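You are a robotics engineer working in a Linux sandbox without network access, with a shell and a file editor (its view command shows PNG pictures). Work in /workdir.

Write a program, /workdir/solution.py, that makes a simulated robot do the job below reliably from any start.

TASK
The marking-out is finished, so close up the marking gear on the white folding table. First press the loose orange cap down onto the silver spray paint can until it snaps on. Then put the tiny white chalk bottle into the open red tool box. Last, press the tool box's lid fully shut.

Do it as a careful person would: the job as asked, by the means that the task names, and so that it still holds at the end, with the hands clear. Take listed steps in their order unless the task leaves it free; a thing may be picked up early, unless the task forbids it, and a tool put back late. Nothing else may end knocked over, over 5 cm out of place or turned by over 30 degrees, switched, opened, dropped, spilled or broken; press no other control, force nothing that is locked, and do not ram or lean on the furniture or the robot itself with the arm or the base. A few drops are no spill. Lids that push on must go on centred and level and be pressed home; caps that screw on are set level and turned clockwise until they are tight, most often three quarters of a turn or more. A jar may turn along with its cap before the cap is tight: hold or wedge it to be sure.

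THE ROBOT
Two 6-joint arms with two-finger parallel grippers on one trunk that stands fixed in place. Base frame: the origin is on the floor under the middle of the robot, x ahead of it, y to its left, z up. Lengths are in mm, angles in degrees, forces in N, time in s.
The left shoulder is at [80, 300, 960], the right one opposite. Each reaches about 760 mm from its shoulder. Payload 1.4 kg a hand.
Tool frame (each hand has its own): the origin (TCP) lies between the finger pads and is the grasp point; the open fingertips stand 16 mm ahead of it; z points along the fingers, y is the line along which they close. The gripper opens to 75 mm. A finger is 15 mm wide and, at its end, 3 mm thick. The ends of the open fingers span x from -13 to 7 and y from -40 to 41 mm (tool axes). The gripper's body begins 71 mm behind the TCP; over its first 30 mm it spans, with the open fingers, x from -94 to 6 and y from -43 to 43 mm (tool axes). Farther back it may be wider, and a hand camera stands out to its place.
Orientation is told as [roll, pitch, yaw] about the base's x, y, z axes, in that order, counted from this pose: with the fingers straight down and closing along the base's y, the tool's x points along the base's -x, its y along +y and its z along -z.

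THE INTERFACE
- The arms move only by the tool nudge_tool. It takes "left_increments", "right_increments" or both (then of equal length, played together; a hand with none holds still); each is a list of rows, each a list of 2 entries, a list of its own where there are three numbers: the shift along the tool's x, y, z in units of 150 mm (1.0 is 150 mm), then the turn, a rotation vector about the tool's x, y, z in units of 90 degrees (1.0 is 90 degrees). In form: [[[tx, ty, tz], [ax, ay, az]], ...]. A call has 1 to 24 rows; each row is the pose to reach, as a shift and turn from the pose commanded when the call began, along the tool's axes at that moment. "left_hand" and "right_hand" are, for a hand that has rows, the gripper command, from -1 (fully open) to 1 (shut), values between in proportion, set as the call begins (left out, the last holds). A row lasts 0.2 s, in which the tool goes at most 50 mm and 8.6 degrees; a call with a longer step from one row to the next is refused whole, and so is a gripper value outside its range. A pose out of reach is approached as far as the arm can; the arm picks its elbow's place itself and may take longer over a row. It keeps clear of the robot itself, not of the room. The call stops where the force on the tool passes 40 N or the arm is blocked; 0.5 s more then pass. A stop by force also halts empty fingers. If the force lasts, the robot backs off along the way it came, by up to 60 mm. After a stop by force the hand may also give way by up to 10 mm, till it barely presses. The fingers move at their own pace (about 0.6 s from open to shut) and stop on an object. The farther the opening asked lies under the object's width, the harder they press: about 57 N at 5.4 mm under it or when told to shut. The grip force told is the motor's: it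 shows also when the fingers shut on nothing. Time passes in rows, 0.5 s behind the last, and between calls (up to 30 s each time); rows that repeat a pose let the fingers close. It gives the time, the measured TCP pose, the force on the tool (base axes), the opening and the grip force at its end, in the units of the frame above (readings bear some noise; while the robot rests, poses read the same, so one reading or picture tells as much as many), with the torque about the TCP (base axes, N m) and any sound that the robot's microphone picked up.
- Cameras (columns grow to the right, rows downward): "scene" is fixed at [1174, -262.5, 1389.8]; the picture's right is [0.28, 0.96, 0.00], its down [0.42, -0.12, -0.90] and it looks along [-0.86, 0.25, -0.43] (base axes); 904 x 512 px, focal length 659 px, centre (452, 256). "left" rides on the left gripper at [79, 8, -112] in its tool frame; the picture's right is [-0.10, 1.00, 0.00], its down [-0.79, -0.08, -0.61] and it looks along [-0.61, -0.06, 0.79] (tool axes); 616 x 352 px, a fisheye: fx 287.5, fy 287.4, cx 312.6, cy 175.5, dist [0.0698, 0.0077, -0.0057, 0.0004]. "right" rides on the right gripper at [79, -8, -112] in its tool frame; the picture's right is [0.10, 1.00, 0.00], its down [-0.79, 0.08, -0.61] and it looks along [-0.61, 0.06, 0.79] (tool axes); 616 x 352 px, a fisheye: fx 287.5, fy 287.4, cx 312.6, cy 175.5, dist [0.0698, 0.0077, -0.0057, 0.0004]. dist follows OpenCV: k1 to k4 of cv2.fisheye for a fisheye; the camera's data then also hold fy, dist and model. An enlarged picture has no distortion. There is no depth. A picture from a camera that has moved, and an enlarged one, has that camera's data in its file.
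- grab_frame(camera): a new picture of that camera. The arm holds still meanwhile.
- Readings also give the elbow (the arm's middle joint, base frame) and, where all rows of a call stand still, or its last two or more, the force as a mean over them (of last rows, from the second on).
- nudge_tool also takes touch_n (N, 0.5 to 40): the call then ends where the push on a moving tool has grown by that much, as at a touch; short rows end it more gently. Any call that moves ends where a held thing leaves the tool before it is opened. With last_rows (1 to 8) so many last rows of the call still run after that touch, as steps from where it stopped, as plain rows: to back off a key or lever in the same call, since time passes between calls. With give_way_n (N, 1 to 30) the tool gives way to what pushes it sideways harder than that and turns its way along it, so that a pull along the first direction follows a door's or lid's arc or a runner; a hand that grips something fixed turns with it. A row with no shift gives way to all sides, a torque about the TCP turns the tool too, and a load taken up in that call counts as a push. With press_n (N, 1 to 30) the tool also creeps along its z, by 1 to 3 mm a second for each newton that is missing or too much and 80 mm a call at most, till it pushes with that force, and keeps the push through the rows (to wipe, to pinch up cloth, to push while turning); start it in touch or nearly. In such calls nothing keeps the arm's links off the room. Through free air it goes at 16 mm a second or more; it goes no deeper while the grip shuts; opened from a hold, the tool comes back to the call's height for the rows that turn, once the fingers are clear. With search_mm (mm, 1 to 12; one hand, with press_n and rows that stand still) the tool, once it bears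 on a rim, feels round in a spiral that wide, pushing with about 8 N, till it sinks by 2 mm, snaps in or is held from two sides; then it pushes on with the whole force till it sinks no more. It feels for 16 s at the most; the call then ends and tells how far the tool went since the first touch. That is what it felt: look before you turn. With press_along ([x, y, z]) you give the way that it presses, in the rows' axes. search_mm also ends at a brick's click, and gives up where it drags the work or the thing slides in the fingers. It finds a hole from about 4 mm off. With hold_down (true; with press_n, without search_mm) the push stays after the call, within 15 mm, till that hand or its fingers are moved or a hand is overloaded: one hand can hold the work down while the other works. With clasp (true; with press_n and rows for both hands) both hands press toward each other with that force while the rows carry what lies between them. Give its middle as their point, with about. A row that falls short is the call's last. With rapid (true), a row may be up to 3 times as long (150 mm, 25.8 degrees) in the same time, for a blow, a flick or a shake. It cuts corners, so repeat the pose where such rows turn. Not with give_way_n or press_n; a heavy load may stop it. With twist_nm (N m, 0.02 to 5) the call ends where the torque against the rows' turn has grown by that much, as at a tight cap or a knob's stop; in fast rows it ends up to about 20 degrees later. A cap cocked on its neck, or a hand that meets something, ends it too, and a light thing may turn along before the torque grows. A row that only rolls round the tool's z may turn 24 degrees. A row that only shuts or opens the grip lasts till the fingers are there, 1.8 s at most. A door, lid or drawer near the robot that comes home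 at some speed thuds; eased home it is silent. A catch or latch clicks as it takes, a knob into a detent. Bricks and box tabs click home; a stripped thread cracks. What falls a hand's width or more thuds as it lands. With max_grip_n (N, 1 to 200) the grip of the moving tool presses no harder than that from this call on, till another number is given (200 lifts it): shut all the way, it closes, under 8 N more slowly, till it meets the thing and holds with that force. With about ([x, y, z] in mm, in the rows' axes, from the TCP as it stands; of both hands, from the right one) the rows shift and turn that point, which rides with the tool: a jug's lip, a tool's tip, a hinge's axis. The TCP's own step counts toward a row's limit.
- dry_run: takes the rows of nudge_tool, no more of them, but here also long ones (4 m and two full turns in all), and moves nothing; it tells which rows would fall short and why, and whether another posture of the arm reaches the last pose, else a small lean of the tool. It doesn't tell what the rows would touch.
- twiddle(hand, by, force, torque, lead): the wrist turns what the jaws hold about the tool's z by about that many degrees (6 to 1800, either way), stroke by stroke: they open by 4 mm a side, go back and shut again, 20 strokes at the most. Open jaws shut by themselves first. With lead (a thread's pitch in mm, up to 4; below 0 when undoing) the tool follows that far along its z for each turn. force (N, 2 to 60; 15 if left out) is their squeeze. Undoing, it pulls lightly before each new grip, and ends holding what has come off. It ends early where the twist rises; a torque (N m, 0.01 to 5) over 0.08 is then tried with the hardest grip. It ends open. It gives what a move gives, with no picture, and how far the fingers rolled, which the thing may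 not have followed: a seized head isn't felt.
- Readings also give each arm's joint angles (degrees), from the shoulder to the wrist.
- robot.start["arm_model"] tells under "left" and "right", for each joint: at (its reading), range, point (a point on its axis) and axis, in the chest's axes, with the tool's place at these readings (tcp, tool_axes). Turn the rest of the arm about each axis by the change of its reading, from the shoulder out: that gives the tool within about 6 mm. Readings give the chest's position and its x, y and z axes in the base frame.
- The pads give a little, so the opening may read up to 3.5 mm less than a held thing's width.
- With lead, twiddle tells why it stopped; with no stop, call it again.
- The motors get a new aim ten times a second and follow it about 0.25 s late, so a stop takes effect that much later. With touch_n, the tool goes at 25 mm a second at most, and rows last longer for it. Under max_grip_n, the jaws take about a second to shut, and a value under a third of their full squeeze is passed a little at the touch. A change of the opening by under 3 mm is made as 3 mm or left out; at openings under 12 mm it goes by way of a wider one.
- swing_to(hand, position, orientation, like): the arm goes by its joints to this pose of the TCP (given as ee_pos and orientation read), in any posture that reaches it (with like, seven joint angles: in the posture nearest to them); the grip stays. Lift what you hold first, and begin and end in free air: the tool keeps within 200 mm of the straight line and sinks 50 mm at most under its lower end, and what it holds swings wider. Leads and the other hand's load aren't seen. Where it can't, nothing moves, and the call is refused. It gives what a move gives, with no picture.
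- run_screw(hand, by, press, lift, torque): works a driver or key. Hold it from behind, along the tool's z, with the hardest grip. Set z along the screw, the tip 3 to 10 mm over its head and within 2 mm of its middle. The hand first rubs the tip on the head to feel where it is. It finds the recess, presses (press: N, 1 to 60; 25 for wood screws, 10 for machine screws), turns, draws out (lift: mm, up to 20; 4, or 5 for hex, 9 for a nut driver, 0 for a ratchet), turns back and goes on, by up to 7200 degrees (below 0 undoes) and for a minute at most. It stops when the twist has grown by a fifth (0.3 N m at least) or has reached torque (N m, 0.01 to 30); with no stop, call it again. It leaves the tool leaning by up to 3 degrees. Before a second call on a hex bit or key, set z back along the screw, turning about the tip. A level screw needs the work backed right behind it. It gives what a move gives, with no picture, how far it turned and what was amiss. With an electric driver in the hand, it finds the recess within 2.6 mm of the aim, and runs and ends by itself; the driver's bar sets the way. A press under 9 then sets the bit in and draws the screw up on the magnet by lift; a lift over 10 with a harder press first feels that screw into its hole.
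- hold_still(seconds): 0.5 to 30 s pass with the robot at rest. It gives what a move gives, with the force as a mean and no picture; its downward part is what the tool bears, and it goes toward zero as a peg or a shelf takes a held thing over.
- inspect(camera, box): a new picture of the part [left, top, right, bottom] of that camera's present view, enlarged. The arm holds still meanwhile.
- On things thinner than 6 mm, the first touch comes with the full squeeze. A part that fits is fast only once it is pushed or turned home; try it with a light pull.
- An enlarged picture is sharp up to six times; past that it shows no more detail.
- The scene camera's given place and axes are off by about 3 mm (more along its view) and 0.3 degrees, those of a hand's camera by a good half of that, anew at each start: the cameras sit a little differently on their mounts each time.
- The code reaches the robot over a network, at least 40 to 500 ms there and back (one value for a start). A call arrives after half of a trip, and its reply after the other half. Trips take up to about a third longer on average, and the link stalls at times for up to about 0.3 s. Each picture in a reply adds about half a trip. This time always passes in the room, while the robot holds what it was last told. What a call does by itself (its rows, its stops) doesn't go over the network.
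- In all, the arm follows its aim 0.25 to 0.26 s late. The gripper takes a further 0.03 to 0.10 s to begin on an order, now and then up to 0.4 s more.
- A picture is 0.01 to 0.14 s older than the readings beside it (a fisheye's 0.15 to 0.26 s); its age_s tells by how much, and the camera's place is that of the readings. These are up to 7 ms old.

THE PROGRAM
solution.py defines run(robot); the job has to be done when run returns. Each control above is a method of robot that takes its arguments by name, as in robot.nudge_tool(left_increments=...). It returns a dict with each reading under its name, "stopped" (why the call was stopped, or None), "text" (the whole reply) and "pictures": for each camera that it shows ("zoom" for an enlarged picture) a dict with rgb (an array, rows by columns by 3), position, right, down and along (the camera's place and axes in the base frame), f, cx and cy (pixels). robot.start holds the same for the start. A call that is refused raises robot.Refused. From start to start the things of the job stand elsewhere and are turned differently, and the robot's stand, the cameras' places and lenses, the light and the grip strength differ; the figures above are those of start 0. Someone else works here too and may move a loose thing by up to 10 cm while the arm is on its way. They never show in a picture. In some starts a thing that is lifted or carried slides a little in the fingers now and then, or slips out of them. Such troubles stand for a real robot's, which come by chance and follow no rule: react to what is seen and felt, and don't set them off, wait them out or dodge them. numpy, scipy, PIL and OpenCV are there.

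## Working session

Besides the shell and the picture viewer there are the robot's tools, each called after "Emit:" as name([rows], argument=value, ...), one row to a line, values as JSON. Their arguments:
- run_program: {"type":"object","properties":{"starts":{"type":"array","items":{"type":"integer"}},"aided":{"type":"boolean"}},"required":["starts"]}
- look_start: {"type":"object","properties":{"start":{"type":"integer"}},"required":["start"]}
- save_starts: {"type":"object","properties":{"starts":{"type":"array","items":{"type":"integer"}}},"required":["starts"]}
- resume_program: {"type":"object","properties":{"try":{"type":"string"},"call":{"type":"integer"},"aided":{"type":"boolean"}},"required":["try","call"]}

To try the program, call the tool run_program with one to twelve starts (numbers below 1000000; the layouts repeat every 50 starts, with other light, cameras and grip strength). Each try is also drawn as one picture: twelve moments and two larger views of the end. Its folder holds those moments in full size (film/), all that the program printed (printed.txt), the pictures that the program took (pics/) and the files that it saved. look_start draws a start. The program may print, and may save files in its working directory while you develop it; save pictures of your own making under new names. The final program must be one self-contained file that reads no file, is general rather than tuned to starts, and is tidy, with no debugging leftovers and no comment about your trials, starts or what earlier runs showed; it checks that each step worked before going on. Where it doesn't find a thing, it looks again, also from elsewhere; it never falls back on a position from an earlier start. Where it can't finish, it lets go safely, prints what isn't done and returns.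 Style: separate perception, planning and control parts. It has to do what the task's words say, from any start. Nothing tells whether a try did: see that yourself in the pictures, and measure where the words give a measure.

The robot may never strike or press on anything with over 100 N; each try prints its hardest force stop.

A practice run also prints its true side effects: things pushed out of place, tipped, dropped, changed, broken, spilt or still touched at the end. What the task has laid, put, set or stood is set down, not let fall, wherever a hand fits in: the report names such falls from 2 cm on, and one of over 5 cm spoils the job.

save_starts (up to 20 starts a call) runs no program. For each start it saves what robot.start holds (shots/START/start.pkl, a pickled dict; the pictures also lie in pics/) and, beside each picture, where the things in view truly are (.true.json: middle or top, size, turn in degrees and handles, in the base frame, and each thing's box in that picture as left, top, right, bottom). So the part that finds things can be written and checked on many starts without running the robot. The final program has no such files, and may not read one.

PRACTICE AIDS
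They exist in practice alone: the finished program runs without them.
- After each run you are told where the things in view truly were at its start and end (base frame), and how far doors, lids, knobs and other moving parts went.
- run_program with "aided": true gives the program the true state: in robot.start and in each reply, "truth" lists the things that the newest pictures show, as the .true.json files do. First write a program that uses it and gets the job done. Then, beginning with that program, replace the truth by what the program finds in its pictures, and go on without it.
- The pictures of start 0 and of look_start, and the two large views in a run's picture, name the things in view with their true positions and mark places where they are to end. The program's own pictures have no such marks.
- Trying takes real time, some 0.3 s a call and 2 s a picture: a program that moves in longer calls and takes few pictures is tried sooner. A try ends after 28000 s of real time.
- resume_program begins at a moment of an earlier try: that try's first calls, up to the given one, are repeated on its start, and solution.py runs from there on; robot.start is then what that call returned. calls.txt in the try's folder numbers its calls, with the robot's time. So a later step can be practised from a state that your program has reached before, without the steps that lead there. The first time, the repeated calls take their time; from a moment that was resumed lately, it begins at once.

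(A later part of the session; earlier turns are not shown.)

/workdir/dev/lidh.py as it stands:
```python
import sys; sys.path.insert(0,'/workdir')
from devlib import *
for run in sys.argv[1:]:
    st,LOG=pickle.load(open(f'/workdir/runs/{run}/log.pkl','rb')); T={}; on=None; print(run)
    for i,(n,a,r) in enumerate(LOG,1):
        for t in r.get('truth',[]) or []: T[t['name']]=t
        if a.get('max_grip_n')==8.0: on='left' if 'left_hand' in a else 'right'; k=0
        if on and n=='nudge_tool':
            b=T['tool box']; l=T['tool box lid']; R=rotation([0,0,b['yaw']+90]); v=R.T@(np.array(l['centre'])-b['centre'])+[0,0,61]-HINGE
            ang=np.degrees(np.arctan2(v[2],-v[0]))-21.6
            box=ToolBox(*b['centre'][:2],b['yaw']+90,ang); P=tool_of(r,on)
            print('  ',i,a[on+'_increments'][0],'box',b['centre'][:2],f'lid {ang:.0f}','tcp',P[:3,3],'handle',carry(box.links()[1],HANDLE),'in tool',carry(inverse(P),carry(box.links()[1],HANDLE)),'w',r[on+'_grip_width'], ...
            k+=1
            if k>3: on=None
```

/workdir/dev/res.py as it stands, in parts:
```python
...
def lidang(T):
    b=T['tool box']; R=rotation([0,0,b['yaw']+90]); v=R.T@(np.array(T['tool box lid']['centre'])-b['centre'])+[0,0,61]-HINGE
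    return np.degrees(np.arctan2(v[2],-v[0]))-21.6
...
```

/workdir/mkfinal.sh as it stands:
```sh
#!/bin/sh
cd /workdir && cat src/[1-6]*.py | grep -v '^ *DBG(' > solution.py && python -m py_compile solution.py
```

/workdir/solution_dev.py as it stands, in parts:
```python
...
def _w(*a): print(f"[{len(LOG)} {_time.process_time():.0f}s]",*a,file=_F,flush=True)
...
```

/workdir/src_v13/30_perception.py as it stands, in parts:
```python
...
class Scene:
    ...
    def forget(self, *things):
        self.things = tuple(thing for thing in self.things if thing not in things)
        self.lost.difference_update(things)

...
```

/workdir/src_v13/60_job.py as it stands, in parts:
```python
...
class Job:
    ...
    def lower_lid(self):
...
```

View /workdir/runs/057_start43/film.png

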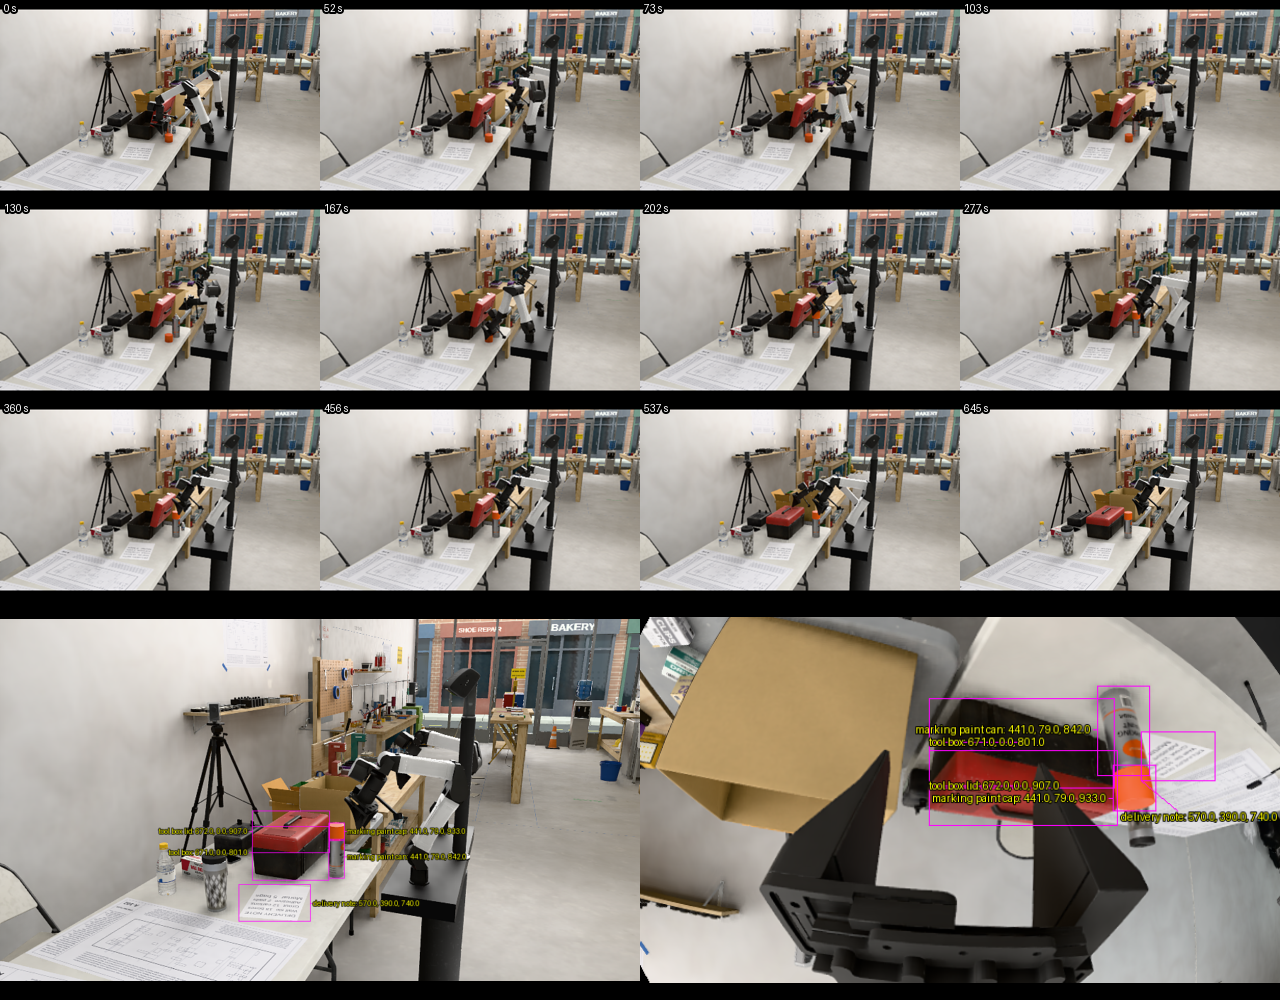

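```bash
cd /workdir; python dev/lidh.py 057_start43 057_start193 057_start192 057_start502 057_start509 2>&1 | cut -c1-230; for s in 43 193 192 502 509; do grep -E "plan .*z\[.*z\[.*z\[" runs/057_start$s/debug.txt | cut -c1-230; done
```

```text
057_start43
   221 1 box [668.0, -1.0] lid 104 tcp [458.8 -47.5 960.5] handle [467.7  -4.5 949.9] in tool [ 36.3 -10.5  24.7] w 22.0 F [-5.6, -0.8, 1.0] False
   222 24 box [676.0, 2.0] lid 48 tcp [ 585.1  -41.7 1001.4] handle [589.    0.5 990.2] in tool [35.8 -6.4 24.5] w 22.0 F [-6.5, -1.8, -1.4] False
   223 16 box [671.0, 0.0] lid 0 tcp [661.2 -39.8 961.6] handle [670.6   0.  935.5] in tool [28.2 -9.4 38.3] w 0.0 F [0.5, 0.5, -0.2] True
   227 1 box [671.0, 0.0] lid 0 tcp [670.7 -39.2 975. ] handle [670.6   0.  935.5] in tool [ 25.7 -27.6  40.9] w 44.8 F [-1.6, -0.7, 0.1] False
057_start193
   208 1 box [670.0, 0.0] lid 105 tcp [460.  -41.  959.6] handle [468.6  -3.5 948.7] in tool [ 31.4 -10.3  22.5] w 22.0 F [-6.0, -0.8, 1.3] False
   209 24 box [678.0, 2.0] lid 53 tcp [ 575.2  -36.2 1002.4] handle [578.2   0.3 991.4] in tool [31.  -6.9 21.2] w 22.0 F [-6.6, -2.5, -1.3] False
   210 18 box [673.0, 0.0] lid 0 tcp [658.4 -37.8 955. ] handle [672.6   0.  935.5] in tool [27.7 -0.4 35.2] w 15.2 F [1.6, 0.7, 0.2] True
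   214 1 box [673.0, 0.0] lid 0 tcp [659.7 -38.1 956.2] handle [672.6   0.  935.5] in tool [27.9 -2.4 35.5] w 45.2 F [-3.6, -0.1, -0.9] False
057_start192
   184 1 box [633.0, -8.0] lid 105 tcp [427.1 -45.  950.3] handle [431.   -4.5 948. ] in tool [-37.3   1.   16.4] w 22.0 F [-5.6, -3.6, 2.8] False
   185 24 box [637.0, -7.0] lid 48 tcp [546.8 -46.8 996.4] handle [550.   -7.  990.2] in tool [-36.5   2.   17.3] w 22.4 F [-5.5, -4.4, -3.1] False
   186 15 box [637.0, -7.0] lid 0 tcp [593.9 -42.1 980.7] handle [636.6  -7.  935.5] in tool [-15.9   5.3  69.4] w 11.4 F [4.7, 3.2, 1.4] True
   190 1 box [637.0, -7.0] lid 0 tcp [593.8 -42.1 980.3] handle [636.6  -7.  935.5] in tool [-16.    4.8  69.2] w 44.7 F [1.3, 0.7, 0.7] False
057_start502
   183 1 box [570.0, -98.0] lid 104 tcp [ 367.4 -143.8  951.1] handle [ 369.6 -101.5  949.8] in tool [-42.1   2.6   4.2] w 21.1 F [-4.4, 0.7, 0.8] False
   184 24 box [578.0, -97.0] lid 43 tcp [ 502.  -142.8  988.8] handle [ 501.8 -101.   988.1] in tool [-41.7   1.8   1.4] w 22.1 F [-3.5, -3.3, -3.2] False
   185 12 box [574.0, -97.0] lid 3 tcp [ 565.8 -138.5  944.1] handle [570.8 -97.1 939.6] in tool [-41.4  -1.2   7.1] w 22.1 F [-2.7, -2.7, -4.5] False
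   186 1 box [573.0, -97.0] lid 0 tcp [ 565.3 -138.7  944.1] handle [572.6 -97.  935.5] in tool [-41.5  -1.4  11.8] w 44.9 F [-0.9, -2.0, -2.6] False
057_start509
   207 1 box [670.0, -35.0] lid 105 tcp [469.7 -60.6 933.8] handle [469.4 -10.4 948. ] in tool [49.4 14.9  8. ] w 22.0 F [-3.7, 0.2, 0.5] False
   208 24 box [677.0, -32.0] lid 50 tcp [583.2 -72.3 981.9] handle [585.3 -22.4 990.8] in tool [49.8  5.5  8. ] w 22.0 F [-6.9, -2.0, -3.1] False
   209 15 box [671.0, -34.0] lid 0 tcp [659.6 -81.3 935.3] handle [670.6 -33.9 935.5] in tool [45.   6.1 17.3] w 20.0 F [-1.9, -0.5, 0.0] False
   210 1 box [671.0, -34.0] lid 0 tcp [661.5 -79.5 939.7] handle [670.6 -33.9 935.5] in tool [42.1  1.9 20. ] w 44.8 F [-2.4, -0.4, -0.7] False
[208 500s] plan left [-885.2] [ 533.9 -218.6 1018.5] z[-0.99, -0.02, -0.1][ 693.4 -216.1  986.6] z[-1.0, -0.02, -0.05][ 830.  -214.   868.5] z[-0.97, -0.02, -0.26]
[208 501s] plan right [-873.3] [ 527.8  175.3 1018.5] z[-0.99, -0.02, -0.1][687.3 177.8 986.6] z[-1.0, -0.02, -0.05][823.8 179.9 868.5] z[-0.97, -0.02, -0.26]
[208 501s] plan left [-260.3] [469.3 -25.3 950.6] z[0.88, 0.36, -0.32][667.7 -22.2 947.5] z[0.67, 0.35, -0.66][641.  -36.3 973.7] z[0.67, 0.35, -0.66]
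[208 501s] plan right [17.3] [469.5 -65.3 949.3] z[0.92, 0.36, -0.16][669.3 -62.2 948.3] z[0.55, 0.35, -0.76][647.3 -76.2 978.6] z[0.55, 0.35, -0.76]
[193 472s] plan left [-885.0] [ 532.7 -179.3 1018.5] z[-0.99, -0.01, -0.1][ 692.2 -178.4  986.6] z[-1.0, -0.01, -0.05][ 828.7 -177.6  868.5] z[-0.97, -0.01, -0.26]
[193 473s] plan right [-872.5] [ 530.5  214.7 1018.5] z[-0.99, -0.01, -0.1][690.  215.6 986.6] z[-1.0, -0.01, -0.05][826.6 216.4 868.5] z[-0.97, -0.01, -0.26]
[193 473s] plan left [-261.9] [469.7 -22.6 950.7] z[0.94, 0.01, -0.34][671.6 -21.5 949.8] z[0.31, 0.0, -0.95][659.3 -21.6 987.9] z[0.31, 0.0, -0.95]
[193 473s] plan right [12.9] [469.8 -25.3 949.3] z[0.92, 0.35, -0.16][669.6 -24.2 948.3] z[0.55, 0.35, -0.76][647.5 -38.  978.6] z[0.55, 0.35, -0.76]
[171 180s] plan left [-878.2] [ 492.   178.  1018.5] z[-0.86, -0.08, -0.5][651.5 173.4 986.6] z[-0.99, -0.09, -0.05][788.  172.7 868.5] z[-0.97, 0.02, -0.26]
[171 181s] plan right [-887.0] [ 492.   178.  1018.5] z[-0.99, 0.02, -0.1][651.4 175.1 986.6] z[-1.0, 0.02, -0.05][788.  172.7 868.5] z[-0.97, 0.02, -0.26]
[171 181s] plan left [20.4] [426.7  22.1 949.4] z[0.98, -0.02, -0.17][625.6  18.6 947.8] z[0.72, -0.01, -0.7][596.9  19.1 975.7] z[0.72, -0.01, -0.7]
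[171 182s] plan right [20.5] [425.7 -60.6 949.3] z[0.93, 0.33, -0.16][624.4 -64.2 947.5] z[0.68, 0.33, -0.66][597.3 -77.3 973.7] z[0.68, 0.33, -0.66]
[171 184s] plan left [-776.3] [ 432.1   94.1 1018.5] z[-0.86, -0.1, -0.5][591.7  94.5 986.6] z[-0.99, -0.12, -0.05][728.1  98.1 868.5] z[-0.97, -0.01, -0.26]
[171 185s] plan right [-825.2] [ 437.5 -299.9 1018.5] z[-0.86, 0.08, -0.5][ 597.  -295.9  986.6] z[-0.99, 0.09, -0.05][ 733.5 -295.8  868.5] z[-0.97, -0.01, -0.26]
[171 185s] plan left [21.3] [372.2 -61.  949.3] z[0.93, -0.33, -0.16][572.  -58.3 948.3] z[0.56, -0.33, -0.76][549.6 -44.9 978.6] z[0.56, -0.33, -0.76]
[171 186s] plan right [25.2] [ 373.2 -143.8  950.7] z[0.94, 0.01, -0.34][ 573.9 -141.   949.3] z[0.45, 0.01, -0.89][ 555.7 -141.3  985. ] z[0.45, 0.01, -0.89]
[194 369s] plan left [-888.4] [ 516.3 -227.7 1018.5] z[-0.99, 0.1, -0.1][ 674.9 -244.2  986.6] z[-0.99, 0.1, -0.05][ 810.7 -258.3  868.5] z[-0.96, 0.1, -0.26]
[194 369s] plan right [-883.3] [ 557.1  164.2 1018.5] z[-0.99, 0.1, -0.1][715.7 147.7 986.6] z[-0.99, 0.1, -0.05][851.5 133.6 868.5] z[-0.96, 0.1, -0.26]
[194 369s] plan left [-259.3] [470.3 -65.  948. ] z[0.99, -0.1, -0.0][668.3 -85.6 947.8] z[0.71, -0.07, -0.7][639.7 -82.7 975.7] z[0.71, -0.07, -0.7]
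[194 369s] plan right [15.7] [470.6 -67.8 949.3] z[0.96, 0.24, -0.16][669.3 -88.5 948.3] z[0.59, 0.28, -0.76][645.8 -99.8 978.6] z[0.59, 0.28, -0.76]
```

```bash
cd /workdir; sed -n 17,64p runs/057_start509/debug.txt | grep -v "check tool box" | cut -c1-200
```

```text
[21 51s] check bottle [408.4 -68.3 740.    0.    0. ] err [11.4 -8.3  0.5] 0.53(0.9) 0.88(0.1) 0.58(1.0)
[25 51s] grip left_hand 1.0 65.6 37.1 [446.0, 16.1, 878.1]
[26 51s] EVENT None stopped in row 7 (left hand): the held thing left the tool; the commanded pose is now the measured one
[27 51s] grip left_hand -1.0 74.4 0.0 [440.7, 18.2, 925.7]
[30 53s] check cap [370.6  91.9 740.    0.    0. ] err [10.6 -8.1  0. ] 1.02(1.0) 0.00(0.0) 1.06(0.9)
[30 53s] check bottle [407.9 -68.1 740.    0.    0. ] err [10.9 -8.1  0.5] 0.49(0.9) 0.00(0.0) 0.60(1.0)
[37 55s] check cap [370.3  92.2 740.    0.    0. ] err [10.3 -7.8  0. ] 1.02(1.0) 1.01(1.0) 1.06(1.0)
[37 55s] check bottle [408. -69. 740.   0.   0.] err [11.  -9.   0.5] 0.49(0.9) 0.54(0.1) 0.64(1.0)
[37 144s] found can [433.6  10.6 740.    0.    0. ] err [10.6 -7.4  0.5] 0.55(0.9) 0.32(0.7) 0.53(0.9)
[37 146s] hollow [-0.08, -0.15, -0.1]
[37 147s] plan left [30.9] Grip(height=145, shallow=0, opening=75.0, force=40, back=60, up=0) [433.6  10.6 885. ] z[0.74, -0.52, -0.42]
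[37 148s] plan right [31.4] Grip(height=145, shallow=0, opening=75.0, force=40, back=60, up=0) [433.6  10.6 885. ] z[0.82, 0.0, -0.57]
[40 148s] grip right_hand -1.0 75.2 0.0 [268.1, -137.8, 999.6]
[45 150s] check cap [370.5  91.6 740.    0.    0. ] err [10.5 -8.4  0. ] 1.02(1.0) 1.03(1.0) 0.00(0.0)
[45 150s] check can [433.3  10.3 740.    0.    0. ] err [10.3 -7.7  0.5] 0.37(0.9) 0.26(0.9) 0.75(0.6)
[45 150s] check bottle [407.8 -67.7 740.    0.    0. ] err [10.8 -7.7  0.5] 0.45(0.8) 0.45(1.0) 0.00(0.0)
[52 152s] check cap [370.4  91.7 740.    0.    0. ] err [10.4 -8.3  0. ] 1.02(1.0) 1.03(1.0) 0.00(0.0)
[52 152s] check can [433.7  10.  740.    0.    0. ] err [10.7 -8.   0.5] 0.42(0.7) 0.30(0.6) 0.74(0.6)
[52 152s] check bottle [407.6 -67.2 740.    0.    0. ] err [10.6 -7.2  0.5] 0.45(0.8) 0.45(1.0) 0.00(0.0)
[58 152s] grip right_hand 1.0 65.2 37.6 [427.6, 13.4, 876.7]
[62 154s] check cap [370.5  91.6 740.    0.    0. ] err [10.5 -8.4  0. ] 1.02(1.0) 1.02(1.0) 0.74(0.1)
[62 154s] check bottle [407.5 -66.9 740.    0.    0. ] err [10.5 -6.9  0.5] 0.44(0.5) 0.44(1.0) 0.00(0.0)
[62 156s] held can [423.3   0.7 745.6  -1.2   1.5] err [ 11.  -10.1  -3. ] 0.58(0.4)
[62 157s] joint can [423.3   0.3 745.5  -1.2   1.6] err [ 11.2 -10.5  -3. ] 0.53(0.6) 0.29(0.5) 0.57(0.4)
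[62 157s] place 31.9 [[  1.    0.    0.  419.7]
 [  0.    1.    0.   -6.6]
 [  0.    0.    1.  740. ]
 [  0.    0.    0.    1. ]]
[64 157s] EVENT None stopped in row 1 (right hand): the held thing left the tool; the commanded pose is now the measured one
[65 157s] grip right_hand -1.0 75.2 0.0 [429.0, -0.4, 928.1]
[68 159s] check cap [370.5  91.9 740.    0.    0. ] err [10.5 -8.1  0. ] 1.03(1.0) 1.01(1.0) 0.00(0.0)
[68 159s] check bottle [407.6 -66.3 740.    0.    0. ] err [10.6 -6.3  0.5] 0.36(0.9) 0.33(1.0) 0.00(0.0)
[68 162s] found bottle [432.6 -69.4 740.    0.    0. ] err [35.6 -9.4  0.5] 0.32(0.9) 0.15(1.0) 0.00(0.0)
[76 164s] check cap [370.9  91.5 740.    0.    0. ] err [10.9 -8.5  0. ] 1.02(1.0) 1.01(1.0) 1.07(1.0)
[76 164s] check bottle [408.8 -70.3 740.    0.    0. ] err [ 11.8 -10.3   0.5] 0.34(0.9) 0.05(0.2) 0.61(1.0)
[76 259s] found can [418.4  -3.9 740.    0.    0. ] err [11.4 -8.9  0.5] 0.53(0.9) 0.41(0.6) 0.56(0.9)
[76 260s] hollow [-0.08, -0.15, -0.1]
[76 265s] plan left [29.0] Grip(height=38, shallow=0, opening=75.0, force=40, back=60, up=0) [371.   91.3 778. ] z[0.26, -0.72, -0.64]
[76 273s] plan right [25.3] Grip(height=38, shallow=0, opening=75.0, force=40, back=60, up=0) [371.   91.3 778. ] z[0.63, 0.44, -0.64]
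[79 273s] grip left_hand -1.0 74.4 0.0 [333.3, 233.9, 1006.8]
```

```bash
cd /workdir; ls dev; cat dev/mkinj.sh; grep -l -i resum dev/* 2>/dev/null; sed -n 200,212p runs/057_start43/calls.txt | cut -c1-150; sed -n 166,176p runs/057_start192/calls.txt | cut -c1-150
```

```text
body.py
boxtr.py
cal.py
cal2.py
canheld.py
canheld2.py
capcrops.py
core.py
dbg.py
dbg2.py
dev_off.py
drop.py
e1.py
e2.py
e3.py
e4.py
e5.py
e6.py
e7.py
e8.py
e_lid.py
ed.py
errs.py
hollow.py
hollow2.py
hybrid.py
inject.py
jumps.py
kin.py
lidh.py
lidpull.py
mkhyb.sh
mkinj.sh
mkres.sh
oor.py
ov.py
ovhand.py
ovw.py
p1.py
p2.py
p3.py
pics.py
rd.py
reg.py
regcmp.py
regtest.py
replay.py
res.py
rev.py
rev2.py
rev3.py
rev4.py
rev5.py
rev6.py
rev7.py
s.sh
sheet.py
t1.py
t2.py
t3.py
t4.py
t_box.py
touch.py
tr.py
variants.py
w.py
x1.py
x2.py
x3.py
x4.py
x5.py
x6.py
x7.py
x8.py
x_probe.py
#!/bin/sh
cd /workdir && (cat src/[1-6]*.py dev/dbg.py dev/inject.py; echo "def faults(rng): return $1") > solution.py && python -m py_compile solution.py
dev/hybrid.py
dev/mkhyb.sh
dev/mkres.sh
dev/res.py
200 438.6 s inspect
201 439.3 s grab_frame
202 440.0 s grab_frame
203 443.2 s nudge_tool
204 444.6 s nudge_tool
205 446.2 s nudge_tool
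206 446.7 s inspect
207 447.4 s grab_frame
208 448.0 s grab_frame
209 456.1 s nudge_tool
210 457.3 s nudge_tool
211 458.5 s nudge_tool
212 463.2 s nudge_tool
166 301.4 s nudge_tool
167 302.4 s nudge_tool
168 303.6 s nudge_tool
169 303.7 s inspect
170 303.9 s grab_frame
171 304.0 s grab_frame
172 312.4 s nudge_tool
173 313.2 s nudge_tool
174 314.2 s nudge_tool
175 320.2 s nudge_tool
176 322.4 s nudge_tool
```

```bash
cd /workdir; cat dev/mkres.sh dev/res.py dev/mkhyb.sh dev/hybrid.py; grep -n "8.0" src/40_planning.py | head
```

```text
#!/bin/sh
cd /workdir && (cat src/[1-6]*.py dev/dbg.py dev/res.py; echo "RESUME=('$1',$2)"; cat $3) > solution.py && python -m py_compile solution.py
def resumed(robot,run,n):
    import pickle
    d='/workdir/runs/'+run; st,log=pickle.load(open(d+'/log.pkl','rb')); SN=pickle.load(open(d+'/snaps.pkl','rb')); CAL=pickle.load(open(d+'/cal.pkl','rb'))
    class R:
        start=st; Refused=robot.Refused
        def __getattr__(s,k): return getattr(robot,k)
    job=Job(R()); sc=job.scene
    for _,_,r in [(0,0,st)]+log[:n]:
        for t in r.get('truth',[]) or []: TRUTH[t['name']]=t
        job.link.sounds+=str(r.get('heard') or '')
    for i,tag,name,state,views in SN:
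        if i<=n and tag!='held':
            t=[t for t in sc.things if t.name==name][0]; t.state=state.copy(); sc.lost.discard(t)
    k=max(i for i in CAL if i<=n and len(CAL[i][0])==3)
    for c,e in zip([job.fixed]+[h.calibration for h in job.hands],CAL[k][0]): c.errors=e; c.doubt=c.drift*4
    if 'CappedCan' in CAL[k][1]: sc.join_cap_and_can()
    job.link.call('hold_still',seconds=0.5)
    for h in job.hands:
        h.command=h.stated_pose
        h.nudge([h.STILL])
    return job
def lidang(T):
    b=T['tool box']; R=rotation([0,0,b['yaw']+90]); v=R.T@(np.array(T['tool box lid']['centre'])-b['centre'])+[0,0,61]-HINGE
    return np.degrees(np.arctan2(v[2],-v[0]))-21.6
def _run(robot):
    experiment(resumed(robot,*RESUME))
#!/bin/sh
cd /workdir && (cat src/[1-6]*.py dev/dbg.py dev/hybrid.py; echo "RESUME=('$1',$2)") > solution.py && python -m py_compile solution.py

# ---- development only: answer the first calls from an earlier try's log, then go on live ----
_run1=_run
def _run(robot):
    st,log=_pickle.load(open('/workdir/runs/'+RESUME[0]+'/log.pkl','rb')); log=log[:RESUME[1]]
    class R:
        start=st; Refused=robot.Refused
        def __getattr__(s,name):
            def f(**a):
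                if log:
                    e=log.pop(0); assert e[0]==name,(len(log),e[0],name); return e[2]
                return getattr(robot,name)(**a)
            return f
    _run1(R())
7:NARROW_GAP = 18.0
9:CAP_HOVER, CAPPING_ROOM = 54.0, 8.0
20:TRUNK_FRONT = 168.0
189:    def line(self, one, other, spacing=8.0):
316:    floor, play = TABLE_Z + BOX_FLOOR, np.array([0, 8.0, 18, 18, 6, 6, 7])
562:        return merits.max(), LidPlan(45, 8.0, start, [track], 45, [end])
570:        merits = self.rated(spaces, np.stack([poses, raised(poses, 35)], axis=1), 8.0)
```

```bash
cd /workdir; sed -i 's/LidPlan(45, 8.0, start/LidPlan(45, 16.0, start/' src/40_planning.py; cat > dev/e_h.py <<'E'
def experiment(job):
    job.scene.forget(job.scene.bottle)
    job.lower_lid(); _w('done',lidang(TRUTH),TRUTH['tool box']['centre'])
E
sed -i "s/a.get('max_grip_n')==8.0/a.get('max_grip_n') in (8.0,16.0,12.0)/" dev/lidh.py; dev/mkres.sh 057_start192 171 dev/e_h.py
```

```text
(no output)
```

Emit:
resume_program(try="057_start192", call=171, aided=true)

```text
start 192: the program ran to its end; ended at 347 s after 23 calls; force stops 0; side effects: none; picture: runs/058_start192/film.png
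truly, at the start (base frame, mm): marking paint can middle [403.0, 171.0, 842.0], turned 176.0 degrees; chalk bottle middle [441.0, 93.0, 777.0], turned -20.0 degrees; tool box middle [630.0, -9.0, 801.0], turned 89.0 degrees; tool box lid middle [455.0, -5.0, 957.0], turned to 105.0 degrees (shut 0.0, open 105.0); marking paint cap middle [310.0, 150.0, 768.0], turned 0.0 degrees; white screw carton middle [522.0, -465.0, 875.0], turned -4.0 degrees; delivery note middle [470.0, 390.0, 740.0], its own corners [[396.0, 231.0, 740.0], [602.0, 275.0, 740.0], [544.0, 549.0, 740.0], [338.0, 505.0, 740.0]], 100% lying open; travel mug lid middle [650.0, 515.0, 938.0], turned 0.0 degrees; ceiling clip box middle [414.0, -756.0, 752.0], turned 10.0 degrees
truly, at the end (base frame, mm): marking paint can middle [374.0, 203.0, 842.0], turned 176.0 degrees; chalk bottle middle [585.0, 109.0, 781.0], turned -95.0 degrees; tool box middle [630.0, -9.0, 801.0], turned 88.0 degrees; tool box lid middle [631.0, -9.0, 907.0], turned to -0.0 degrees (shut 0.0, open 105.0); marking paint cap middle [374.0, 203.0, 933.0], turned -29.0 degrees; site radio volume dial middle [864.0, -167.0, 838.0], turned to 0.0 degrees (shut 0.0, open 120.0); site radio middle [900.0, -97.0, 782.0], turned 0.0 degrees; site radio tuning dial middle [936.0, -167.0, 838.0], turned to 0.0 degrees (shut 0.0, open 180.0); delivery note middle [470.0, 390.0, 740.0], its own corners [[396.0, 231.0, 740.0], [602.0, 275.0, 740.0], [544.0, 549.0, 740.0], [338.0, 505.0, 740.0]], 100% lying open; mobile phone middle [880.0, 80.0, 744.0], turned 75.0 degrees; orange carton back flap middle [794.0, -440.0, 918.0], turned to 118.0 degrees (shut 0.0, open 200.0); white screw carton middle [522.0, -465.0, 875.0],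 turned -4.0 degrees
truly, parts that move: tool box lid turns from 0 (shut) to 105 (open) degrees: 105 at the start, -0 to 105 on the way, -0 at the end; site radio volume dial turns from 0 (shut) to 120 (open) degrees: 0 at the start, 0 to 0 on the way, 0 at the end; site radio tuning dial turns from 0 (shut) to 180 (open) degrees: 0 at the start, 0 to 0 on the way, 0 at the end; orange carton back flap turns from 0 (shut) to 200 (open) degrees: 118 at the start, 118 to 118 on the way, 118 at the end
```

```bash
cd /workdir; cut -c1-200 runs/058_start192/debug.txt | grep -v "check"; python dev/lidh.py 058_start192 | cut -c1-220;  dev/mkres.sh 057_start43 208 dev/e_h.py
```

```text
[3 1s] plan left [-878.2] [ 492.   178.  1018.5] z[-0.86, -0.08, -0.5][651.5 173.4 986.6] z[-0.99, -0.09, -0.05][788.  172.7 868.5] z[-0.97, 0.02, -0.26]
[3 2s] plan right [-887.0] [ 492.   178.  1018.5] z[-0.99, 0.02, -0.1][651.4 175.1 986.6] z[-1.0, 0.02, -0.05][788.  172.7 868.5] z[-0.97, 0.02, -0.26]
[3 2s] plan left [20.4] [426.7  22.1 949.4] z[0.98, -0.02, -0.17][625.6  18.6 947.8] z[0.72, -0.01, -0.7][596.9  19.1 975.7] z[0.72, -0.01, -0.7]
[3 3s] plan right [20.5] [425.7 -60.6 949.3] z[0.93, 0.33, -0.16][624.4 -64.2 947.5] z[0.68, 0.33, -0.66][597.3 -77.3 973.7] z[0.68, 0.33, -0.66]
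[6 3s] grip right_hand -0.2 45.1 0.0 [263.3, -320.9, 1064.8]
[18 4s] grip right_hand 1.0 21.8 15.4 [428.4, -47.4, 950.0]
[20 4s] EVENT click None
[21 4s] grip right_hand -0.2 44.4 0.1 [625.4, -46.5, 950.7]
[23 4s] done 0.29378600367088836 [630.0, -9.0, 801.0]
[23 4s] end
058_start192
   18 1 box [634.0, -8.0] lid 105 tcp [428.4 -47.4 950. ] handle [432.   -4.5 948.1] in tool [-39.7   0.7  16.9] w 21.8 F [-4.5, -1.0, 0.6] False
   19 24 box [641.0, -6.0] lid 55 tcp [538.4 -49.1 996.5] handle [538.   -6.  991.5] in tool [-40.5   3.6  15. ] w 22.0 F [-4.3, -2.3, -3.8] False
   20 16 box [630.0, -9.0] lid 0 tcp [620.7 -47.3 944.5] handle [629.6  -9.  935.5] in tool [-33.2  -1.   22.9] w 18.7 F [-6.4, -3.7, -2.7] False
   21 1 box [630.0, -9.0] lid 0 tcp [625.4 -46.5 950.7] handle [629.6  -9.  935.5] in tool [-32.3   7.4  23.6] w 44.4 F [-1.4, 0.5, -0.8] False
```

Emit:
resume_program(try="057_start43", call=208, aided=true)

```text
start 43: the program ran to its end; ended at 496 s after 21 calls; force stops 0; side effects: none; picture: runs/059_start43/film.png
truly, at the start (base frame, mm): marking paint can middle [453.0, 65.0, 842.0], turned -78.0 degrees; chalk bottle middle [420.0, -24.0, 777.0], turned -144.0 degrees; tool box middle [666.0, -2.0, 801.0], turned 90.0 degrees; tool box lid middle [491.0, -4.0, 957.0], turned to 105.0 degrees (shut 0.0, open 105.0); marking paint cap middle [410.0, 150.0, 768.0], turned 0.0 degrees; delivery note middle [570.0, 390.0, 740.0], its own corners [[496.0, 231.0, 740.0], [702.0, 275.0, 740.0], [644.0, 549.0, 740.0], [438.0, 505.0, 740.0]], 100% lying open; white screw carton middle [622.0, -465.0, 875.0], turned -4.0 degrees; travel mug lid middle [750.0, 515.0, 938.0], turned 0.0 degrees; travel mug middle [750.0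, 515.0, 833.0], turned 0.0 degrees
truly, at the end (base frame, mm): marking paint can middle [384.0, 38.0, 842.0], turned -78.0 degrees; tool box middle [669.0, -2.0, 801.0], turned 89.0 degrees; tool box lid middle [670.0, -2.0, 907.0], turned to -0.0 degrees (shut 0.0, open 105.0); marking paint cap middle [384.0, 38.0, 933.0], turned -1.0 degrees; site radio volume dial middle [964.0, -167.0, 838.0], turned to 0.0 degrees (shut 0.0, open 120.0); site radio middle [1000.0, -97.0, 782.0], turned 0.0 degrees; white screw carton middle [622.0, -465.0, 875.0], turned -4.0 degrees; site radio tuning dial middle [1036.0, -167.0, 838.0], turned to 0.0 degrees (shut 0.0, open 180.0); mobile phone middle [980.0, 80.0, 744.0], turned 75.0 degrees
truly, parts that move: tool box lid turns from 0 (shut) to 105 (open) degrees: 105 at the start, -0 to 105 on the way, -0 at the end; site radio volume dial turns from 0 (shut) to 120 (open) degrees: 0 at the start, 0 to 0 on the way, 0 at the end; site radio tuning dial turns from 0 (shut) to 180 (open) degrees: 0 at the start, 0 to 0 on the way, 0 at the end
```

```bash
cd /workdir; grep -E "EVENT|grip|done" runs/059_start43/debug.txt | cut -c1-160; ./mkfinal.sh; rm -rf src_v13; cp -r src src_v13; cp solution.py solution_v13.py; awk 'length>120' solution.py; grep -c -E "DBG|truth|open\(|pickle" solution.py; python -m pyflakes solution.py 2>&1 | head; diff solution_run054.py solution.py
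```

```text
[6 3s] grip right_hand -0.2 44.1 0.1 [260.5, -306.6, 1064.3]
[16 4s] grip right_hand 1.0 22.0 17.5 [458.2, -47.4, 959.5]
[18 4s] EVENT click None
[19 4s] grip right_hand -0.2 44.8 0.1 [668.7, -44.2, 955.6]
[21 5s] done 0.29370135925916685 [669.0, -2.0, 801.0]
0
python3.13: No module named pyflakes
398,399c398
<         Solid.block((-94, 7), (-43, 43), (-100, -60)), Solid.block((-75, -13), (-31, 31), (-275, -100)),
<         Solid.block((-143, -75), (-32, 32), (-203, -134))]
---
>         Solid.block((-94, 7), (-43, 43), (-100, -60)), Solid.block((-75, -13), (-31, 31), (-200, -100))]
970a970,972
> # Balls that fill the motor which stands out from the wrist: toward the forearm, across, outward, and the radius.
> WRIST_MOTOR = np.array([(0, 0, 5, 31), (0, 0, 25, 31), *((*point, 13) for point in circle(20, 46, 8)),
>                         *((27, side, outward, 16) for side in (-11, 11) for outward in (0, 21, 42))])
1061,1062c1063,1070
<         shoulder, elbow, wrist = self.points[1:4]
<         knee = elbow + 58 * unit(np.cross(wrist - elbow, self.axes[2])) + 14 * unit(wrist - elbow)
---
>         shoulder, elbow, wrist, motor = self.points[1:5]
>         onward = unit(wrist - elbow)
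>         over = np.cross(onward, self.axes[2])
>         forearm = [*np.linspace(elbow + 58 * over + 14 * onward, wrist, 10),
>                    *(wrist - 42 * onward - 13 * over + side * self.axes[2] for side in (-13, 13))]
>         outward = unit(self.axes[4] * (self.axes[4] @ (motor - wrist)))
>         across = unit(np.cross(outward, wrist - motor))
>         casing = motor + WRIST_MOTOR[:, :3] @ [np.cross(across, outward), across, outward]
1064c1072,1073
<                 2: np.c_[np.linspace(knee, wrist, 10), [46, 40, 37, 35, 35, 35, 35, 36, 40, 44]]}
---
>                 2: np.c_[forearm, [46, 40, 37, 35, 35, 35, 35, 36, 40, 44, 21, 21]],
>                 3: np.c_[casing, WRIST_MOTOR[:, 3]]}
1076,1077c1085
<     balls += [(-44, 0, z, 32) for z in (-115, -140, -165, -190, -212)]
<     balls += [(-84, 0, -104, 15), (-95, 0, -168, 36), (-116, 0, -168, 36), (-110, 0, -185, 25)]
---
>     balls += [(-44, 0, z, 32) for z in (-115, -135, -155, -175)] + [(-84, 0, -104, 15)]
1507c1515
<         return merits.max(), LidPlan(45, 8.0, start, [track], 45, [end])
---
>         return merits.max(), LidPlan(45, 16.0, start, [track], 45, [end])
```

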